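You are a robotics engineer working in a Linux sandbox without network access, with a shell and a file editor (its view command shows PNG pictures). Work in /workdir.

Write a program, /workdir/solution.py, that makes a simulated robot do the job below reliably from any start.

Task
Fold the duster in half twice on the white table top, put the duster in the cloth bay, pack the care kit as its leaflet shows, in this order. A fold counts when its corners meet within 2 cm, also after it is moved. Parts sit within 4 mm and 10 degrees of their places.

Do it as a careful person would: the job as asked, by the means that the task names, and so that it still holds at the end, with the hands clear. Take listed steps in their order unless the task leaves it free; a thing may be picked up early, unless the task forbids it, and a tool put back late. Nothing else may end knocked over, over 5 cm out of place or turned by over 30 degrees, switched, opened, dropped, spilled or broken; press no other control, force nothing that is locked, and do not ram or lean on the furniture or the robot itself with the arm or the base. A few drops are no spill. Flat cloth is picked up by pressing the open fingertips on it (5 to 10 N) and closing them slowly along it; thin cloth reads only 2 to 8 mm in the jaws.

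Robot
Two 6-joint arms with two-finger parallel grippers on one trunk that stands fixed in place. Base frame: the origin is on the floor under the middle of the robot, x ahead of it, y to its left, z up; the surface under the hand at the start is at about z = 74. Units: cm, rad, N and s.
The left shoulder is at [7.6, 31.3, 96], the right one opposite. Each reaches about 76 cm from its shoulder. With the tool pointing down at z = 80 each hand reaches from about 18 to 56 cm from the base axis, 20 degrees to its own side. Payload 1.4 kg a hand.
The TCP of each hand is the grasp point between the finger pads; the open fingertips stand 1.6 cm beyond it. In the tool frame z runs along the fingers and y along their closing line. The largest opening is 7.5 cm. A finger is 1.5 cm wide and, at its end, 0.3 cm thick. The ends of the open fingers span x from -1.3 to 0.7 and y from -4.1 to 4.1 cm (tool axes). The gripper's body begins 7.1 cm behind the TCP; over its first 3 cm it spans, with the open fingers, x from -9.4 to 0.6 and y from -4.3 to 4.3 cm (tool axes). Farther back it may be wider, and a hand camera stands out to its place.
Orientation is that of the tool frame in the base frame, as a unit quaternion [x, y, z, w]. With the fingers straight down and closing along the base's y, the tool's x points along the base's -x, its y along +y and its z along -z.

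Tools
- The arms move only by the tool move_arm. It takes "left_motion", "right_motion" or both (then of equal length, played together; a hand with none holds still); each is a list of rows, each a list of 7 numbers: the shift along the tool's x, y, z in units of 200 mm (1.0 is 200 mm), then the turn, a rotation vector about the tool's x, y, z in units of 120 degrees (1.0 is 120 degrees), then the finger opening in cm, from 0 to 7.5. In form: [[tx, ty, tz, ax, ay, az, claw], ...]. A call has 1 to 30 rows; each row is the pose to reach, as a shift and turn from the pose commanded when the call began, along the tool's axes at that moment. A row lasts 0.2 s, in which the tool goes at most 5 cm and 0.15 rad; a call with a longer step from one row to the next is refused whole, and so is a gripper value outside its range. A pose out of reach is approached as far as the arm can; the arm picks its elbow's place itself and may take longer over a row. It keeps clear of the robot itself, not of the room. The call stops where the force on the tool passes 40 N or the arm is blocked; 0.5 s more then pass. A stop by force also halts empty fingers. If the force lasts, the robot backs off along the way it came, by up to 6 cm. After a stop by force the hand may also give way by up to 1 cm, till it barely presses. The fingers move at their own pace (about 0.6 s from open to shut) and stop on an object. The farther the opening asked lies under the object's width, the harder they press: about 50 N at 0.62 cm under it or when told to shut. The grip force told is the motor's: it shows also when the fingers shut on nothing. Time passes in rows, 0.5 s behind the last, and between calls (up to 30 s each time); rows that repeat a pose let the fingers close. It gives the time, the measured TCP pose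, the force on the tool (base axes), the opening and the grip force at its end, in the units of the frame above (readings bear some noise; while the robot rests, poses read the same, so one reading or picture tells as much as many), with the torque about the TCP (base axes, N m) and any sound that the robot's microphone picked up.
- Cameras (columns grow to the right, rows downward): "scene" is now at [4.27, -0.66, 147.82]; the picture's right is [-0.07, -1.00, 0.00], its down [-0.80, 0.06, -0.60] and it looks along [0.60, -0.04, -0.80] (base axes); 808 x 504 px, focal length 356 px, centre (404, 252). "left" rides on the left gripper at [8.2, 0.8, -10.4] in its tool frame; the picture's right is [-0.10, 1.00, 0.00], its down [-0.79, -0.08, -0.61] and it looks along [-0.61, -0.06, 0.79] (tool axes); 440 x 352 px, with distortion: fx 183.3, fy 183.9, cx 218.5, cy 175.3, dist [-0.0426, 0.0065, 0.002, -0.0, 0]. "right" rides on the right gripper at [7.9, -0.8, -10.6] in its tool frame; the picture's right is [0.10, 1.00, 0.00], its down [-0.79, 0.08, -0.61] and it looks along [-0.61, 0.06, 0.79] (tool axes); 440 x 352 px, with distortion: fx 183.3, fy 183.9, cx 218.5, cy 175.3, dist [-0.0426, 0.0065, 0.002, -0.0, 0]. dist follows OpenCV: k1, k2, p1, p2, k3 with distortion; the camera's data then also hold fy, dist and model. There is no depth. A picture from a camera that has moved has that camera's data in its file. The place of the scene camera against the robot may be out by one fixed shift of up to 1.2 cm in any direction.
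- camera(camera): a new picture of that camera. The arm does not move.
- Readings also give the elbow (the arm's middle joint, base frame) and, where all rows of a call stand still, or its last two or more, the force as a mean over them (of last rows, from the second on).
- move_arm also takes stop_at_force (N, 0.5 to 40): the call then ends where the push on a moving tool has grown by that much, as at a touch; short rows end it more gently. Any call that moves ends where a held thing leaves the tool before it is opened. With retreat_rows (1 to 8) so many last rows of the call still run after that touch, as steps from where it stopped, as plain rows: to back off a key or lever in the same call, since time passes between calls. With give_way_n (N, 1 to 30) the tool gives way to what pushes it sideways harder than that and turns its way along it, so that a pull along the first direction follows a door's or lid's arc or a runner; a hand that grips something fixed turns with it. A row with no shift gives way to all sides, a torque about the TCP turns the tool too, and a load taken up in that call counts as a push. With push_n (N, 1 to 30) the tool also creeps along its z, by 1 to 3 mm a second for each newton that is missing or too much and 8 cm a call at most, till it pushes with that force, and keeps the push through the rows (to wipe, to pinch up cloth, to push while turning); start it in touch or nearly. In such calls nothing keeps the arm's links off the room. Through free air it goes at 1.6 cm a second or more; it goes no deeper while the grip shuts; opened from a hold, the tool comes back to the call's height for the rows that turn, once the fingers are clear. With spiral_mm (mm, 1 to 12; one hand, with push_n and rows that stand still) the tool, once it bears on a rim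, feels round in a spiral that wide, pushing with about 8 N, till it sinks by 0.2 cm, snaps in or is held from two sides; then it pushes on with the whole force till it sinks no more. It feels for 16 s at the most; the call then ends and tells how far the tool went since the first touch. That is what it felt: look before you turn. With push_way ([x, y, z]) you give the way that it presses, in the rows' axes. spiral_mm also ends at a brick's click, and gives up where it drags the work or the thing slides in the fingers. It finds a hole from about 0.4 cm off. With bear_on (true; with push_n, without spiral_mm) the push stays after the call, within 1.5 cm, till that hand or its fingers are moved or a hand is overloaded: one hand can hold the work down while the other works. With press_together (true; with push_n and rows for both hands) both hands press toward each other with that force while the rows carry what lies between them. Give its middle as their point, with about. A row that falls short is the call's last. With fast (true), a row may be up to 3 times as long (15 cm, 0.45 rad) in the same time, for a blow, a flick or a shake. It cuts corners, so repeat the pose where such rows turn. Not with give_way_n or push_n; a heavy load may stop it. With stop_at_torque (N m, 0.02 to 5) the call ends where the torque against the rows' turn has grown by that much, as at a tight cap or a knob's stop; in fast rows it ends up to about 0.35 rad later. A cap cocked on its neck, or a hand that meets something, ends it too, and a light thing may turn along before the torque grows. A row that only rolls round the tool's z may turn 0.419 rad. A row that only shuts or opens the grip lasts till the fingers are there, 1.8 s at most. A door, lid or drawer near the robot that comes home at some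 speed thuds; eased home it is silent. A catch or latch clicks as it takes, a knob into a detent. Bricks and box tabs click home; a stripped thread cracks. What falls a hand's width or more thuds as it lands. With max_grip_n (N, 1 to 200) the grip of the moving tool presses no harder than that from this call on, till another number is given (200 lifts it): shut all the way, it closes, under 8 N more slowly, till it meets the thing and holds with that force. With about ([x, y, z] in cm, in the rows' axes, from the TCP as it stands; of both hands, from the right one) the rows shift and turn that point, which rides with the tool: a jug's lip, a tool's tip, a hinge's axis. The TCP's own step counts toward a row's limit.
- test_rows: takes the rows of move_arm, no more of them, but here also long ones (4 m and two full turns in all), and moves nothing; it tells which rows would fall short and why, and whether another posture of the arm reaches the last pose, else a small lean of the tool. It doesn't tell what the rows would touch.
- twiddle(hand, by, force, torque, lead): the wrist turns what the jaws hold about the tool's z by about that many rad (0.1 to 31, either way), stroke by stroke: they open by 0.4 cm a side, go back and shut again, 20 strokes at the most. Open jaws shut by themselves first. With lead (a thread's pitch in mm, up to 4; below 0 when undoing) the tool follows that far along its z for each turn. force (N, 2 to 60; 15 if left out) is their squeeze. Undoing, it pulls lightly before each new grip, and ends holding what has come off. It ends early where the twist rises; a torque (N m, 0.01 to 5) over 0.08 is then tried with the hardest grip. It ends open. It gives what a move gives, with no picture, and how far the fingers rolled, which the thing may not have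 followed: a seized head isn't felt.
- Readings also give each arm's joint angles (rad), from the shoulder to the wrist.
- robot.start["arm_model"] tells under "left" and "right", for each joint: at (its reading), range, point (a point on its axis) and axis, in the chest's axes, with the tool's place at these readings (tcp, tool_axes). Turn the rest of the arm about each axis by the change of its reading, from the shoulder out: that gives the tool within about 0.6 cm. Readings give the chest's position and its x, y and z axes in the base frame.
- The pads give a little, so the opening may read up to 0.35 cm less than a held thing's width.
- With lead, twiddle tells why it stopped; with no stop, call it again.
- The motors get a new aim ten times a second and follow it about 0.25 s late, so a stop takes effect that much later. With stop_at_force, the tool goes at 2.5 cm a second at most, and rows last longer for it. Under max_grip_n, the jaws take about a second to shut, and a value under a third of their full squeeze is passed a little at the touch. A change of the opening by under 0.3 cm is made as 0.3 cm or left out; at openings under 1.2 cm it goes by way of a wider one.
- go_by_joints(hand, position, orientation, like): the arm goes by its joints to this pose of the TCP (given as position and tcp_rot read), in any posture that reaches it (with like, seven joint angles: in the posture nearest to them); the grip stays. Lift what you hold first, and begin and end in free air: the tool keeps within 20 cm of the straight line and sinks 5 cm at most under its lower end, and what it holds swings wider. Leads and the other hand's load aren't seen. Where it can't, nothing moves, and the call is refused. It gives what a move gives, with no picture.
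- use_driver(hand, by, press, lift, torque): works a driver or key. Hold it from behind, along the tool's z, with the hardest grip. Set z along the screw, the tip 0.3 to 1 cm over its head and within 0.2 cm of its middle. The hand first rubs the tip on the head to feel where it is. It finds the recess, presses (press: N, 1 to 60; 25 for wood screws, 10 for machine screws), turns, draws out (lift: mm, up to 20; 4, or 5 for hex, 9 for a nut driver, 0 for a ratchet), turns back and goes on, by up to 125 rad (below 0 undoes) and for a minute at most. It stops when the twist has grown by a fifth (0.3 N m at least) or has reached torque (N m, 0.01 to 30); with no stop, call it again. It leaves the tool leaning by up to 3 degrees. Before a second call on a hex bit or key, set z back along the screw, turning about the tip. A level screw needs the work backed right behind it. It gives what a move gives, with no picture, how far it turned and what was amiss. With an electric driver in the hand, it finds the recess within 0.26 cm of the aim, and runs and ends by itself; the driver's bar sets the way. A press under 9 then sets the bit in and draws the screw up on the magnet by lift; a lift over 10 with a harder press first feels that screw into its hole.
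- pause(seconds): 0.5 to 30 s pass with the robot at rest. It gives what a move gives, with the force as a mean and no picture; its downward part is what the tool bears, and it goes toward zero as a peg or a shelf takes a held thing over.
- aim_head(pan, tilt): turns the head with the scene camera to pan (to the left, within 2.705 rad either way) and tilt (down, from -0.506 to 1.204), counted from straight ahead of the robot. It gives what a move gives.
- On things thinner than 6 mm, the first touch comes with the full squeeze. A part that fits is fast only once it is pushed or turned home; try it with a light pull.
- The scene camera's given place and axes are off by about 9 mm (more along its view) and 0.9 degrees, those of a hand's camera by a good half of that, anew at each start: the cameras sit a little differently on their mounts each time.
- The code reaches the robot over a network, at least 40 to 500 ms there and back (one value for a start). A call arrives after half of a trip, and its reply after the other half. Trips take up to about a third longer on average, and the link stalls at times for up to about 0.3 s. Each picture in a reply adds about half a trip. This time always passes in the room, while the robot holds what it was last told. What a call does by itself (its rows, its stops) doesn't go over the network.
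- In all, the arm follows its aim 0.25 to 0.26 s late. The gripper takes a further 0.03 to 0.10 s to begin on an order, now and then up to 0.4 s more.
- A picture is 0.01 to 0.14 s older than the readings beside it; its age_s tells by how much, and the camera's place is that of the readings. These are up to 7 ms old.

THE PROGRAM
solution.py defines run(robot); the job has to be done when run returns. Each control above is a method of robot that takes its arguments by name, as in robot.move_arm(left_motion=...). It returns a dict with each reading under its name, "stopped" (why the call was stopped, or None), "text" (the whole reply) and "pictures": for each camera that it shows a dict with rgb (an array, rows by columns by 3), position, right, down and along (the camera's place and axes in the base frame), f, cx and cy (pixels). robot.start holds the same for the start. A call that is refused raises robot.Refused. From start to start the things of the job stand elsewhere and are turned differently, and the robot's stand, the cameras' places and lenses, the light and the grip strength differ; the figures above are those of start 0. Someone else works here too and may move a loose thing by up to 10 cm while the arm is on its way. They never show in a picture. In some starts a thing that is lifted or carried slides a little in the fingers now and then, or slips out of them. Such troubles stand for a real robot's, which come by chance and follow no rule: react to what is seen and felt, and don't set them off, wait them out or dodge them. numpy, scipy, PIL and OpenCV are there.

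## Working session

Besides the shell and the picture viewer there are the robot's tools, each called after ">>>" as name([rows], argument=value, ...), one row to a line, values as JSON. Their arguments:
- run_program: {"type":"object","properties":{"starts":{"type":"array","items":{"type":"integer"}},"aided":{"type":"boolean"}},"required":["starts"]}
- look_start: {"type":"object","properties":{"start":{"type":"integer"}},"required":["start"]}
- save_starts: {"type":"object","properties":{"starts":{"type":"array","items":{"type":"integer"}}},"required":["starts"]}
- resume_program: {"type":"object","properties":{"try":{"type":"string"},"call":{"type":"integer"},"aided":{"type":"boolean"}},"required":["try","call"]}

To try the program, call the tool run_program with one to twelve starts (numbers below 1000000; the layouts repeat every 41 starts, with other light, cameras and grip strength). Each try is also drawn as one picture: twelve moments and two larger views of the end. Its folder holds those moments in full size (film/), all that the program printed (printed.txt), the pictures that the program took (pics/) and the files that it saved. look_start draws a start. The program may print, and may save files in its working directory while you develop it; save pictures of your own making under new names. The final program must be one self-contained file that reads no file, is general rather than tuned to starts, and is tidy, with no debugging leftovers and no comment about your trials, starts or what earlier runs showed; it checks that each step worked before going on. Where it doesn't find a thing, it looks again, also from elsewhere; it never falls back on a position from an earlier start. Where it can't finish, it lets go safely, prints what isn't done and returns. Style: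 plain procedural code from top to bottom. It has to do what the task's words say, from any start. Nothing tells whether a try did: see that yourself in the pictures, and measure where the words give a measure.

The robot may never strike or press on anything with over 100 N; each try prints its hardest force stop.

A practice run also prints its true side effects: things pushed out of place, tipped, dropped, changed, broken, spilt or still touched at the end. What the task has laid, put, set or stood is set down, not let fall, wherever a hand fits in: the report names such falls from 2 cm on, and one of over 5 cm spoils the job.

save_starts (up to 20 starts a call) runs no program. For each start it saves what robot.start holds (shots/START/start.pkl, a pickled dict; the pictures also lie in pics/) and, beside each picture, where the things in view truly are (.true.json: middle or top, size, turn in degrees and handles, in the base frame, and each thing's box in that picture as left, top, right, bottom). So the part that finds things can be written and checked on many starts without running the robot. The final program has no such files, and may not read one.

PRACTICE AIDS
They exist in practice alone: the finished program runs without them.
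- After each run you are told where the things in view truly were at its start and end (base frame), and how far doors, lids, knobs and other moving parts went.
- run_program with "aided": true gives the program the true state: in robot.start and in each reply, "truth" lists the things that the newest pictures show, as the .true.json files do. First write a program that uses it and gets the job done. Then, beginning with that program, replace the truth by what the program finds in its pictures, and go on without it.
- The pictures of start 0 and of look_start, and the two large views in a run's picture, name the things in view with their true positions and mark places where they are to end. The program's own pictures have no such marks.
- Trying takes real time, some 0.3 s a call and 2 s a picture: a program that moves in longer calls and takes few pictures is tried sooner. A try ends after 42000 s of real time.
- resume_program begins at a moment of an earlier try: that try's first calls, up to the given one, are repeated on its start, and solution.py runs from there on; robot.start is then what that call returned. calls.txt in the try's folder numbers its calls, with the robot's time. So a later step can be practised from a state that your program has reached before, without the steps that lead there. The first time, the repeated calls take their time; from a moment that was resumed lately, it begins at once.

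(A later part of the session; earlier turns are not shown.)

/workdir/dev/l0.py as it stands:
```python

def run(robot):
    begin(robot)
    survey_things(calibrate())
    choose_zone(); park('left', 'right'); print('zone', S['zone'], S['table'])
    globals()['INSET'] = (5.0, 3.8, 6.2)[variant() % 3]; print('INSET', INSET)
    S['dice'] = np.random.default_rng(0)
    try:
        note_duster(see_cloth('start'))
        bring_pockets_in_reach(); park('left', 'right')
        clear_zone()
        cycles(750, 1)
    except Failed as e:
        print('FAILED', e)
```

View /tmp/m.png

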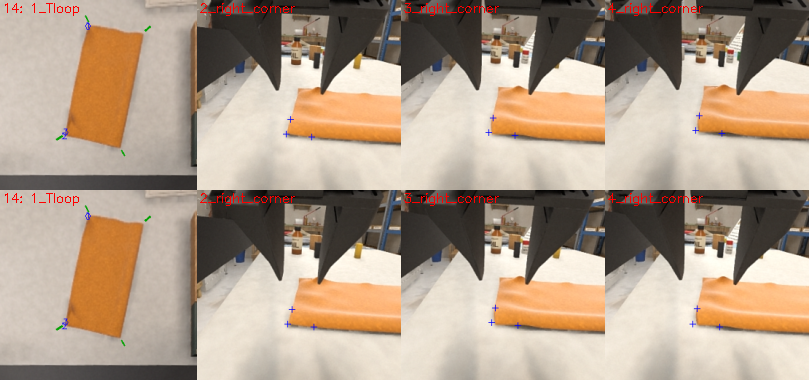

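```bash
cd /workdir/dev; ls -t | head -40; wc -l a_core.py b_cal.py c_see.py d_parts.py e_cloth.py m0.py l0.py w2.py; cat mk.sh; cat w2.py
```

```text
w2.py
dbg4.py
e_cloth.py
b.sh
t13.py
e_cloth_v13.py
mock.py
t10.py
m0.py
dbg3.py
w1.py
a_core.py
e_cloth_v12.py
v2.py
v1.py
z3.py
s2.py
l0.py
e_cloth_v11.py
mk.sh
e_cloth_v10.py
t12.py
n11.py
n10.py
u0.py
n9.py
r.sh
n8.py
n7.py
n6.py
n5.py
n4.py
t11.py
n3.py
n2.py
zz.py
n1.py
m3.py
m2.py
   399 a_core.py
   155 b_cal.py
   304 c_see.py
   668 d_parts.py
   861 e_cloth.py
    42 m0.py
    14 l0.py
    11 w2.py
  2454 total
#!/bin/bash
cd /workdir/dev; cat a_core.py b_cal.py c_see.py d_parts.py e_cloth.py dbg2.py dbg3.py dbg4.py "$@" > ../solution.py; python3 -m pyflakes ../solution.py 2>/dev/null | grep -v redefinition | head; python3 -c "import ast;ast.parse(open('../solution.py').read())"

VARIANTS = [dict(depth=3.5, inset=2.2, tilt=0.12, yaw=0.15, K=(6.5, 5.8, 7.2), crease=(0.6, 3.0)), dict(depth=3.5, inset=2.2, tilt=0.0, yaw=0.0, K=(7.0, 6.0, 6.5), crease=(0.9, 2.4))]
def run(robot):
    resume(robot, '129_start14', 'turned'); resync('left', 'right')
    outline = see_cloth('loop')
    S['P'] = VARIANTS[variant() % len(VARIANTS)]; print(S['P'])
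    try:
        second_fold(outline); withdraw(); outline = see_cloth('loop'); is_square(outline); note_duster(outline); mark('square')
        stow(outline); withdraw(); outline = see_cloth('loop'); print('INBAY', is_in_bay(outline), layers(heading(S['open corner'] - math.pi / 4)))
    except LostHold:
        print('LOST')
```

```bash
cd /workdir/dev; sed -n 1,520p e_cloth.py
```

```text
# ---------------------------------------------------------------- seeing the duster

CLOTH = 28.8
CLOTH_Z = TABLE_Z + 0.15
SPACING = 0.25


def cloth_mask(view, pale=False):
    """Which pixels show the orange duster. Seen at a flat angle it is pale; against the caddy's card it must not be."""
    view = leaving_out(view, [placed(PARTS[name]["edges"][0], pose) for name, pose in S["parts"].items()])
    caddy = np.vstack([placed(CADDY["edges"][0] * [1, 1, up], S["caddy"]) for up in (0, 1)])
    off_caddy = leaving_out(view, [caddy])["free"] > 0
    red, yellow, _ = np.moveaxis(cv2.GaussianBlur(view["tones"], (0, 0), 0.6), -1, 0)
    core = (red > 0.26) & (red < 0.72) & (yellow > np.where(off_caddy, 0.3 if pale else 0.52, 0.6))
    core = cv2.dilate(cv2.morphologyEx(np.uint8(core), cv2.MORPH_OPEN, np.ones((2, 2))), np.ones((5, 5)))
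    return core * (red + yellow > np.where(off_caddy, 0.45 if pale else 0.55, 0.9)) * view["free"]


def cloth_outline(view, middle, reach, z=CLOTH_Z):
    """The duster's outline on the level z within reach of middle, anticlockwise in even steps; or None."""
    steps = np.arange(-reach, reach, 0.125)
    places = np.stack(np.broadcast_arrays(middle[0] + steps, middle[1] + steps[:, None], z), -1)
    on_table = (np.abs(places[..., :2] - S["table"]) < TABLE_HALF + 2).all(-1)
    covered = sample(np.float32(cloth_mask(view)), project(view, places), 0) * on_table
    contours = cv2.findContours(np.uint8(cv2.GaussianBlur(covered, (0, 0), 1.0) > 0.45), cv2.RETR_EXTERNAL,
                                cv2.CHAIN_APPROX_NONE)[0]
    largest = max(contours, key=cv2.contourArea, default=None)
    if largest is None or cv2.contourArea(largest) < 12 * 64:
        return None
    points = places[largest[:, 0, 1], largest[:, 0, 0], :2]
    points = points if cv2.contourArea(largest, oriented=True) > 0 else points[::-1]
    points = sum(np.roll(points, shift, 0) for shift in (-1, 0, 1)) / 3
    way = np.append(0, np.cumsum(np.linalg.norm(np.diff(points, axis=0), axis=1)))
    return np.stack([np.interp(np.arange(0, way[-1], SPACING), way, column) for column in points.T], 1)


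def area_of(outline):
    return cv2.contourArea(np.float32(outline))


def see_cloth(tag=""):
    """The duster's outline from the head; if it does not show there, from the hands that are free."""
    view = look("scene")
    outline = cloth_outline(view, S["zone"] + [14, 0], 45)
    top(tag, view, outline)  # DEV
    for hand in SIDE:
        if outline is None and not any(map(has_cloth, SIDE)):
            views = overviews(at(S["zone"] + [8, 20 * SIDE[hand]], TABLE_Z), hand)
            outlines = [cloth_outline(view, S["zone"] + [14, 0], 45) for view in views]
            outline = max((one for one in outlines if one is not None), key=area_of, default=None)
    if outline is None:
        raise Failed("the duster is not to be found")
    return outline


def line_of(points):
    """The line through these points: a point on it, its direction, and their mean distance from it."""
    _, sizes, axes = np.linalg.svd(points - points.mean(0), full_matrices=False)
    return points.mean(0), axes[0] * np.sign(axes[0] @ (points[-1] - points[0])), sizes[1] / math.sqrt(len(points))


def leg_of(outline, corner, way, first, last):
    """The outline between two distances from a corner, anticlockwise (way 1) or clockwise."""
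    return outline[(corner["index"] + int(way) * np.arange(round(first / SPACING), round(last / SPACING))) % len(outline)]


def corner_at(outline, index, first, last):
    """The corner at this point of the outline, judged by its legs between two distances from there: its tip, the way
    into the cloth, and a flaw below 1 if it is square. Legs that begin farther off pass over a dog-ear."""
    corner = {"index": index, "tip": outline[index], "legs": last}
    (a, along_a, rough_a), (b, along_b, rough_b) = (line_of(leg_of(outline, corner, way, first, last)) for way in (1, -1))
    angle = wrap(angle_of(along_b) - angle_of(along_a))
    corner["inward"] = heading(angle_of(along_a) + angle % (2 * math.pi) / 2)
    if not 0.6 < angle < 2.5:
        return dict(corner, flaw=9.0)
    crossing = a + along_a * np.linalg.solve(np.column_stack([along_a, -along_b]), b - a)[0]
    blunt = max(0.0, norm(crossing - corner["tip"]) - first + 0.55)
    flaw = norm([(angle - math.pi / 2) / 0.5, max(rough_a, rough_b) / 0.25, blunt / 0.9, 0.6 * (first > 1)])
    return dict(corner, tip=corner["tip"] + (crossing - corner["tip"]) * (flaw < 1) * (1.0 if first > 1 else 0.5), flaw=flaw)


def corners_of(outline):
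    """The corners at all points where the outline sticks out."""
    ahead, behind = np.roll(outline, -8, 0) - outline, outline - np.roll(outline, 8, 0)
    bend = np.arctan2(behind[:, 0] * ahead[:, 1] - behind[:, 1] * ahead[:, 0], (ahead * behind).sum(1))
    sharpest = np.max([np.roll(bend, shift) for shift in range(-7, 8)], 0)
    return [min(corner_at(outline, i, 0.75, 4.75), corner_at(outline, i, 2.75, 7.0), key=lambda corner: corner["flaw"])
            for i in np.nonzero((bend == sharpest) & (bend > 0.6))[0]]


def corner_in(view, corner, reach, z=CLOTH_Z):
    """Fits a right angle to the duster in a close picture, within reach of this corner. Gives it, or None."""
    legs = corner.get("legs", 4.75)
    steps = np.arange(-reach - legs - 1.5, reach + legs + 1.5, 0.1)
    pixels = project(view, np.stack(np.broadcast_arrays(corner["tip"][0] + steps, corner["tip"][1] + steps[:, None], z), -1))
    free = sample(view["free"], pixels, 0)
    inside = cv2.GaussianBlur((2 * sample(np.float32(cloth_mask(view, True)), pixels, 0) - 1) * free, (0, 0), 2.0)
    shifts, best = grid((-reach, -reach), (reach, reach), 0.1), (0.55, None)
    lengths, depths = np.repeat(np.linspace(0.18, 0.95, 13) * legs, 6), np.tile(np.linspace(-0.75, 0.75, 6), 13)
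    for turn in np.linspace(-8, 8, 13) / legs ** 2:
        a, b = (heading(angle_of(corner["inward"]) + turn + side * math.pi / 4) for side in (1, -1))
        probes = np.vstack([np.outer(lengths, a) + np.outer(depths, b), np.outer(lengths, b) + np.outer(depths, a)])
        scores = (sample(inside, (shifts[:, None] + probes - steps[0]) / 0.1) * np.tile(np.sign(depths), 2)).mean(1)
        scores -= 0.02 * np.linalg.norm(shifts, axis=1) + 0.05 * abs(turn)
        if scores.max() > best[0]:
            shift = shifts[scores.argmax()]
            blunt = sample(inside, (shift + np.array([[0.45, 0.45], [0.8, 0.4], [0.4, 0.8]]) @ [a, b] - steps[0]) / 0.1).mean() < 0
            best = (scores.max(), dict(corner, tip=corner["tip"] + shift, inward=unit(a + b), blunt=blunt))
    found = best[1] or corner  # DEV
    keep(view, view["name"] + "_corner", [at(found["tip"] + 3 * k * heading(angle_of(found["inward"]) + s * math.pi / 4), z) for k in (0, 1) for s in (1, -1)])  # DEV
    print("corner", view["name"], "%.2f" % best[0], corner["tip"], found["tip"] - corner["tip"], "%.2f" % wrap(angle_of(found["inward"]) - angle_of(corner["inward"])), near_corner(found["tip"]), "BLUNT" * int(found.get("blunt", 0)))  # DEV
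    return best[1]


def rectangle_of(outline):
    """The rectangle round an outline: its middle, its long side's heading (ahead or to the right), length and width."""
    middle, sizes, angle = cv2.minAreaRect(np.float32(outline))
    angle = wrap(math.radians(angle + 90 * (sizes[1] > sizes[0])) + math.pi / 4, math.pi) - math.pi / 4
    return np.array(middle), angle, max(sizes), min(sizes)


def openness(outline):
    return area_of(outline) / CLOTH ** 2


# ---------------------------------------------------------------- holding the duster

# A scoop has one fingertip on the table this far outside an edge, and the other on the cloth this far inside it:
# deep to take the edge doubled, or shallow to take it flat.
OUTSIDE, DEEP, SHALLOW = 1.2, 4.0, 2.4
# The hands scoop an edge this far in from its corners, and pinch a corner this far from its tip.
INSET, OFF_TIP = 1.5, 2.7
# Held by a hem, the duster hangs this long. One layer reads less than TWO_LAYERS between the fingers.
HANGS, TWO_LAYERS = 25.8, 0.26
# Laying an end down, the fingers trail by this angle and stop this far short of its place.
TRAIL, HELD = 0.65, 2.6
# The hands keep an edge taut by drawing this much apart.
TAUT = 0.6
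SHAKE = 6.0


class LostHold(Exception):
    """The duster is not in the fingers as it should be."""


def has_cloth(hand):
    return S["grip"][hand] < 0.5 and gap(hand) > max(0.07, S["grip"][hand] + 0.03)


def tip_of(hand):
    return placed(TIP, S["pose"][hand])


def between_hands():
    return (tip_of("left") - tip_of("right"))[:2]


def holding(hand, spot, height, R, towards=None):
    """The pose with the fingertips at this height over spot, leaning outwards as far as the reach needs."""
    tip = at(spot, S["felt table"][hand] + height)
    axis = at(left_of(heading(bearing(hand, spot)) if towards is None else towards), 0)
    for lean in np.arange(0, 1.2, 0.025):
        leant = rot(-lean * axis) @ R
        if margin(hand, tip - leant @ TIP, leant, slice(1, 4)) > 0.1:
            break
    return tip - leant @ TIP, leant


def pitch_for(span):
    """How far two hands that face each other lean apart, with their fingertips this far from each other."""
    return max(0.22, 1.12 - 0.045 * span)


def facing(end, ahead, span, stations):
    """The ways of both hands, facing each other across a line that runs ahead to end, through stations: how far
    short of that end, how high, and how much the fingers trail."""
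    along = left_of(ahead)
    return {hand: [holding(hand, end + side * span / 2 * along - short * ahead, height,
                           rot(at(along * sum(trail), 0)) @ tool(angle_of(-side * along), pitch_for(span)), ahead)
                   for short, height, *trail in stations] for hand, side in SIDE.items()}


def abreast(stations, span):
    """The same over the zone, through stations (how far from its near end, how high)."""
    return facing(S["zone"], heading(0), span, [(-x, height) for x, height in stations])


def in_caddy_frame(spots):
    return (spots - S["caddy"][0][:2]) @ S["caddy"][1][:2, :2]


def level_at(spot):
    """How high over the table the duster rests at this spot."""
    x, y = in_caddy_frame(spot)
    if abs(x) > CADDY_HALF[0] or abs(y) > CADDY_HALF[1]:
        return 0.0
    return FLOOR_Z if x > BAY_X - BAY_HALF else FOAM_Z


def cloth_obstacles():
    """What a hand has to keep off when it reaches for the duster, which may lie on the caddy or in its bay."""
    things = obstacles(("duster", "caddy", "bay"))
    pieces = [(-11, 0, 6.35, 11, FOAM_Z - 0.6)] + [(BAY_X + 10.8 * x, 10.8 * y, 0.5 + 10.5 * abs(y), 0.5 + 10.5 * abs(x), RIM_Z)
                                                   for x, y in ((1, 0), (-1, 0), (0, 1), (0, -1))]
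    for k, (x, y, half_x, half_y, height) in enumerate(pieces):
        things[k] = (chain(S["caddy"], (np.array([x, y, 0]), np.eye(3))), np.array([half_x, half_y, height]), False)
    return things


def pinching(hand, spot, yaws, pitch):
    """The first pose with both fingertips on spot, closing across one of yaws and clear of everything; or None."""
    things = cloth_obstacles()
    for yaw in yaws:
        for lean in sorted(pitch + np.arange(-0.7, 0.6, 0.1), key=lambda lean: abs(lean - pitch - 0.01)):
            R = tool(yaw, lean)
            pose = (at(spot, TABLE_Z + level_at(spot) + 0.7 * abs(math.sin(lean))) - R @ TIP, R)
            if -0.55 < lean < 0.75 and min(margin(hand, *raised(pose, up)) for up in (0, 5)) > 0.08 and \
                    clearance(placed(hand_points(5.5), raised(pose, 0.3)), things) > 0.6 and has_room(hand, pose):
                return pose
    return None


def hold_at(hand, spot, yaws, pitch, opening=DEEP + OUTSIDE, corner=None, still=(0, 0)):
    """A plan for a pinch, or None if the hand cannot get there. The hand's camera will aim it by the corner. The
    finger on the side that still points to keeps its place while they close."""
    pose = pinching(hand, spot, yaws, pitch)
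    return pose and {"pose": pose, "spot": spot, "yaws": np.array(yaws), "pitch": pitch, "opening": opening,
                     "corner": corner, "still": np.array(still)}


def corner_hold(hand, corner, way, pitch, inset, depth, outside=OUTSIDE):
    """The plan for pinching the edge that leaves a corner anticlockwise (way 1) or clockwise: inset along that edge,
    with one fingertip at this depth inside it and the other one outside."""
    along, inward = (heading(angle_of(corner["inward"]) + turn * way) for turn in (-math.pi / 4, math.pi / 4))
    return hold_at(hand, corner["tip"] + along * inset + inward * (depth - outside) / 2,
                   angle_of(along) + np.array([0, 0.25, -0.25]), pitch, depth + outside, corner, inward * (outside > 0))


def fit_together(holds):
    """Whether both hands can take their holds, and the poses a little higher, without meeting each other."""
    if not all(holds.values()):
        return False
    poses = {hand: holds[hand]["pose"] for hand in SIDE}
    clouds = [placed(hand_points(5.5), pose) for pose in poses.values()]
    nearer = 0.5 * unit(poses["right"][0] - poses["left"][0]) - [0, 1.2, 0]
    ways = {hand: [(poses[hand][0] + nearer * side * inward + UP * up, poses[hand][1])
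                   for inward, up in ((-6, 14), (1, 14), (1, 9), (1, 5), (1, 0.5))] for hand, side in SIDE.items()}
    return cKDTree(clouds[0]).query(clouds[1])[0].min() > 2.5 and accepted(ways)


def approach(goals):
    """Takes the empty hands over everything to these poses; one after the other if they meet on the way."""
    ways = {hand: way_over(hand, goal) for hand, goal in goals.items()}
    if not travel({hand: way[:1] * (max(map(len, ways.values())) - len(way)) + way for hand, way in ways.items()}):
        withdraw([hand for hand in SIDE if not has_cloth(hand)])
        if not all(go_over(hand, goal) for hand, goal in sorted(goals.items(), key=lambda pair: -pair[1][0][0])):
            raise LostHold


def press(frames, force, **options):
    """Runs the rows with the fingertips pressed on what lies under them."""
    down = np.mean([R.T @ -UP for _, R, _ in frames[0].values()], 0)
    return play(frames, push_n=force, push_way=[float(v) for v in unit(down)], **options)


def give_of(hand, pose):
    """How far a pressed arm gives: outwards, and along its fingers."""
    return 0.018 * (pose[0] - BASE[hand])[:2] + 1.3 * pose[1][:2, 2]


def bear_evenly(poses, force):
    """Presses the open fingertips down at these poses and rolls the hands till both tips bear alike."""
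    shifts = {hand: -give_of(hand, pose) for hand, pose in poses.items()}
    turns = {hand: at(0.025 * left_of(heading(bearing(hand, p))), 0) for hand, (p, R) in poses.items()}
    gains, levers = {hand: 0.02 for hand in poses}, {hand: 0.0 for hand in poses}
    for rows in (7, 3, 3, 3, 3, 3):
        press([{hand: (S["aim"][hand][0] + at(shifts[hand] * share, -0.04 * (k + 1)),
                       rot(turns[hand] * share) @ S["aim"][hand][1], S["grip"][hand]) for hand in poses}
               for k, share in enumerate(np.linspace(0, 1, rows) if rows > 3 else np.ones(rows))], force)
        bearing_well = []
        for hand, pose in poses.items():
            axis = unit(np.cross(pose[1][:, 1], UP))
            twist, load = axis @ S["last"][hand + "_wrist_torque"], S["last"][hand + "_ft_force"][2]
            lever = np.clip(100 * twist / max(load, 3.0) / (S["grip"][hand] / 2), -1, 1)
            gains[hand] *= 0.55 if lever * levers[hand] < -0.1 else 1.0
            shifts[hand], turns[hand] = 0.5 * (placed(TIP, pose) - tip_of(hand))[:2], gains[hand] * lever * axis
            levers[hand] = lever
            bearing_well.append(abs(lever) < 0.45 and load > 0.7 * force)
            print("   bear", hand, "%.2f" % lever, load, -2 * shifts[hand])  # DEV
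        if all(bearing_well):
            break
    for hand, pose in poses.items():
        S["felt table"][hand] = TABLE_Z + np.clip((tip_of(hand) - placed(TIP, pose))[2] - 0.1, -0.7, 0.7)


def pinch(holds, force):
    """Pinches up the cloth as planned and lifts it a little."""
    poses, openings = ({hand: hold[key] for hand, hold in holds.items()} for key in ("pose", "opening"))
    if not play(rows_through([{hand: (*raised(pose, up), openings[hand]) for hand, pose in poses.items()}
                              for up in (3.0, 1.2, 0.8)], 3.0)):
        raise LostHold
    behind = {hand: np.clip(S["aim"][hand][0] - S["pose"][hand][0], -0.8, 0.8) for hand in poses}
    play([{hand: (p + behind[hand] * [1, 1, 0.5] + UP * 0.5, R, openings[hand]) for hand, (p, R) in poses.items()}] * 2)
    bear_evenly(poses, force)
    down = {hand: tip_of(hand) - placed(TIP, pose) for hand, pose in poses.items()}  # DEV
    for _ in range(3):
        openings = {hand: min(openings[hand], gap(hand)) * (gap(hand) > 0.5) for hand in poses}
        shares = [*np.linspace(0, 1, round(max(openings.values()) / 0.4) + 1), 1]
        if press([{hand: (S["aim"][hand][0] + at(holds[hand]["still"] * 0.35 * share * opening, -0.04 * (k + 1)),
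                          S["aim"][hand][1], float(opening * (1 - share))) for hand, opening in openings.items()}
                  for k, share in enumerate(shares)], force):
            break
    S["grip"].update({hand: 0.0 for hand in poses})
    got = {hand: tip_of(hand) - placed(TIP, pose) for hand, pose in poses.items()}  # DEV
    play(rows_through([{hand: (*raised(S["aim"][hand], 4.0), 0.0) for hand in poses}] * 2, 2.0))
    resync(*poses)
    picture(list(poses)[0])  # DEV
    for hand in poses: print("   pinch", hand, placed(TIP, poses[hand])[:2], "open %.1f" % holds[hand]["opening"], "down", down[hand], "got", got[hand], "gap", gap(hand), near_corner3(tip_of(hand)))  # DEV


def aimed(hand, hold, layers):
    """The same plan after a look with the hand's camera; None if the duster is no longer there, or its corner is
    not found where several layers are to be taken."""
    view, corner, spot = look(hand), hold["corner"], hold["spot"]
    z = CLOTH_Z + 0.1 * (layers - 1) + level_at(spot)
    seen = corner and corner_in(view, corner, 2.5, z)
    if seen is None:
        pixels = project(view, np.column_stack([grid(spot - 3.5, spot + 3.5, 0.5), np.full(225, z)]))
        covered = sample(np.float32(cloth_mask(view, True)), pixels, 0).sum()
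        return hold if covered >= 0.15 * sample(view["free"], pixels, 0).sum() and layers == 1 else None
    turn = wrap(angle_of(seen["inward"]) - angle_of(corner["inward"]))
    R = rot([0, 0, turn])[:2, :2]
    return hold_at(hand, seen["tip"] + R @ (spot - corner["tip"]), hold["yaws"] + turn, hold["pitch"], hold["opening"],
                   seen, R @ hold["still"])


def hovering(hold):
    """The pose over a hold from which the hand's camera also sees its corner."""
    p, R = hold["pose"]
    to_corner = hold["corner"]["tip"] - hold["spot"] if hold["corner"] else np.zeros(2)
    return p + at(unit(to_corner) * max(0.3 * norm(to_corner), norm(to_corner) - 2.5), 5.0), R


def take_up(holds, force=6, layers=1):
    """The hands go to their holds and pinch up the duster; one that gets nothing tries again, reaching farther in.
    Gives the holds taken."""
    S["grip"].update({hand: hold["opening"] for hand, hold in holds.items()})
    approach({hand: hovering(hold) for hand, hold in holds.items()})
    hands = list(holds)
    for _ in range(3):
        holds = dict(holds, **{hand: aimed(hand, holds[hand], layers) for hand in hands})
        if not all(holds.values()):
            break
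        pinch({hand: holds[hand] for hand in hands}, force)
        hands = [hand for hand in holds if not has_cloth(hand)]
        if not hands:
            return holds
        for hand in hands:
            holds[hand] = dict(holds[hand], opening=min(OPEN, holds[hand]["opening"] + 0.8),
                               spot=holds[hand]["spot"] + 0.4 * holds[hand]["still"], still=0.5 * holds[hand]["still"])
        play([{hand: (*hovering(holds[hand]), holds[hand]["opening"]) for hand in hands}] * 3)
    raise LostHold


def carry_cloth(ways, step=3.0):
    """Takes the hands that hold the duster along their ways. After a stop they go on if they still hold it."""
    frames = rows_through(frames_along(ways, step))
    for _ in range(4):
        if play(frames) or not all(map(has_cloth, ways)):
            break
        nearest = np.argmin([sum(norm(frame[hand][0] - S["pose"][hand][0]) for hand in ways) for frame in frames])
        frames = frames[min(nearest + 2, len(frames) - 1):]
    if not all(has_cloth(hand) and norm(way[-1][0] - S["pose"][hand][0]) < 8 for hand, way in ways.items()):
        raise LostHold


def let_go(*hands, wide=3.0):
    """Opens the fingers close over the table and lifts them off the cloth."""
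    play([{hand: (*raised(S["aim"][hand], 0.05 * k), wide * min(k, 5) / 5) for hand in hands} for k in range(1, 7)])
    travel({hand: [raised(S["aim"][hand], 7.0)] for hand in hands}, step=2.5)


def withdraw(hands=tuple(SIDE)):
    """Takes the hands up and apart, then out of the head's view."""
    ways = {}
    for hand in hands:
        p, R = S["aim"][hand]
        if abs(p[1]) < 40:
            away = p + [max(0.0, 28 - p[0]), 8 * SIDE[hand], 7 * (p[2] < 92)]
            ways[hand] = [(away, wrist_pose(hand, away, wrist_angles(hand, p, R)))]
    if ways:
        travel(ways)
    park(*hands)


def trailing_way(hand):
    """A way that lifts the duster off the table and draws it across the zone, so that its farthest corner trails."""
    side, here = SIDE[hand], tip_of(hand)[:2]
    first, last = S["zone"] + [7, -16 * side], S["zone"] + [12, 18 * side]
    way = [(here, 8 + 2 * level_at(here)), (0.6 * here + 0.4 * (S["zone"] + [12, 0]), 28), (first + [2, 6 * side], 39), (first, 39),
           (0.9 * first + 0.1 * last, 34), (0.1 * first + 0.9 * last, 4), (last, 2)]
    return [holding(hand, spot, height, tool(-0.7 * side, 0.3)) for spot, height in way]


def lay_aside():
    """After a mishap: lays down in the zone what a hand still holds, and takes the hands away."""
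    resync(*SIDE)
    holders = [hand for hand in SIDE if has_cloth(hand)]
    high = any(tip_of(hand)[2] > TABLE_Z + 8 for hand in holders)
    if len(holders) == 2 and high:
        travel(abreast([(2, 20), (20, 2)], max(11.0, norm(between_hands()) - 1)))
    empty = [hand for hand in SIDE if hand not in holders]
    S["grip"].update({hand: 3.0 for hand in empty})
    withdraw(empty)
    if len(holders) == 1 and high:
        travel({holders[0]: trailing_way(holders[0])})
    if holders:
        travel({hand: [raised(S["aim"][hand], min(0.0, TABLE_Z + level_at(tip_of(hand)[:2]) + 2 - tip_of(hand)[2]))]
                for hand in holders})
        let_go(*holders)
    withdraw()


# ---------------------------------------------------------------- spreading the duster

def hanging_stations(x):
    """Stations that lift the duster from where the hands hold it till it hangs free at x."""
    here = (tip_of("left") + tip_of("right"))[0] / 2 - S["zone"][0]
    return [(0.85 * here + 0.15 * x, 13), (0.4 * here + 0.6 * x, 25), (x, HANGS + 4)]


def shake(hands, reach):
    """Shakes out the hanging duster."""
    start = {hand: S["aim"][hand] for hand in hands}
    hanging("before", hands)  # DEV
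    play([{hand: (p + reach * jolt * np.array([1.0, 0, 0.5]), R, 0.0) for hand, (p, R) in start.items()}
          for jolt in [1, 0] * 5 + [0.5] + [0] * 6], fast=True)
    hanging("after", hands)  # DEV


def lay_out(span, length=None):
    """Lifts the duster by both hands and lays it down going away from the robot, so that its lower end trails.
    If it is not known how it hangs, the hands first draw it taut."""
    carry_cloth(abreast(hanging_stations(2), span))
    while span - norm(between_hands()) < 1.2 and span < 40 and not length:
        span += 2.5
        carry_cloth(abreast([(2, HANGS + 4)], span))
    if not length:
        span = norm(between_hands())
        length = HANGS - 6 * (span > 31)
        carry_cloth(abreast([(2, HANGS + 4)], span))
    print("taut at", round(norm(between_hands()), 1), gap("left"), gap("right"))  # DEV
    shake(SIDE, SHAKE)
    # The lower end first only grazes the table, so that it trails and does not tuck under.
    graze = [(max(21.0 - S["zone"][0], -7), length + 0.8)] * 4 + [(5, length - 0.9), (9, length - 3)]
    carry_cloth(abreast(graze + [(length + 3, 2.2)], span), 2.0)
    S["trailing"] = S["zone"]


def edge_holds(corners, top_only, way=1):
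    """The plans for both hands at the corners of an edge that faces the robot (way 1) or away from it. With both
    fingertips on the cloth they take only its top layer."""
    inset, reach = (INSET + 0.8, (5.7, -0.5)) if top_only else (INSET, (S.get("scoop", SHALLOW), OUTSIDE))
    pitch = pitch_for(norm(corners["left"]["tip"] - corners["right"]["tip"]) - 2 * inset)
    return {hand: corner_hold(hand, corner, way * SIDE[hand], pitch, inset, *reach) for hand, corner in corners.items()}


def by_edge(outline, corners):
    """Hangs the duster by the corners of an edge. If that is a whole hem, it is folded in half; else laid out."""
    top_only = openness(outline) < 0.6
    holds = edge_holds(corners, top_only)
    if not fit_together(holds):
        return False
    top("edge", pts=[hold["spot"] for hold in holds.values()], outline=outline); print("EDGE", top_only)  # DEV
    if not top_only and norm(corners["left"]["tip"] - corners["right"]["tip"]) > 27.6: mark("edge%d" % _N[0])  # DEV
    seen = [hold["corner"] for hold in take_up(holds).values()]
    length = norm(seen[0]["tip"] - seen[1]["tip"])
    whole = not top_only and length > CLOTH - 0.6 and all("blunt" in corner for corner in seen)
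    span = norm(between_hands())
    print("   edge %.2f span %.2f" % (length, span), whole, gap("left"), gap("right"))  # DEV
    if not (whole and max(map(gap, SIDE)) < TWO_LAYERS and first_fold(span + TAUT)):
        lay_out(span, HANGS - top_only)
        let_go(*SIDE)
    return True


def end_hold(hand, end, other):
    """The plan for pinching a point that sticks out, facing the other hand's point."""
    along = other - end["tip"]
    inward = unit(end["inward"] + 0.3 * unit(along) * (end["flaw"] > 1))
    return hold_at(hand, end["tip"] + OFF_TIP * inward, [angle_of(inward + weight * unit(along)) for weight in (0.3, 2, 9)],
                   pitch_for(norm(along) - 4))


def by_apex(hand):
    """With the duster laid out between two points: this hand lets go and takes the corner that trails, which is a
    neighbour of the other hand's corner. Then both lay the duster out by that hem."""
    other = other_hand(hand)
    let_go(hand)
    withdraw([hand])
    held, outline = tip_of(other)[:2], see_cloth("apex")
    apexes = [corner for corner in corners_of(outline) if corner["flaw"] < 1.6 and 18 < norm(held - corner["tip"]) < 30
              and min((held - corner["tip"]) * [1, -SIDE[hand]]) > 7]
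    hold = apexes and end_hold(hand, min(apexes, key=lambda corner: corner["tip"][0] + 3 * corner["flaw"]), held)
    if hold:
        print("APEX", hold["spot"])  # DEV
        take_up({hand: hold})
        lay_out(max(norm(between_hands()) - 1, 15.0))
        let_go(hand, other)
    else:
        let_go(other)


def by_ends(outline, left, right):
    """Takes two points that stick out and lays the duster out between them."""
    holds = {"left": end_hold("left", left, right["tip"]), "right": end_hold("right", right, left["tip"])}
    if not fit_together(holds):
        return False
```

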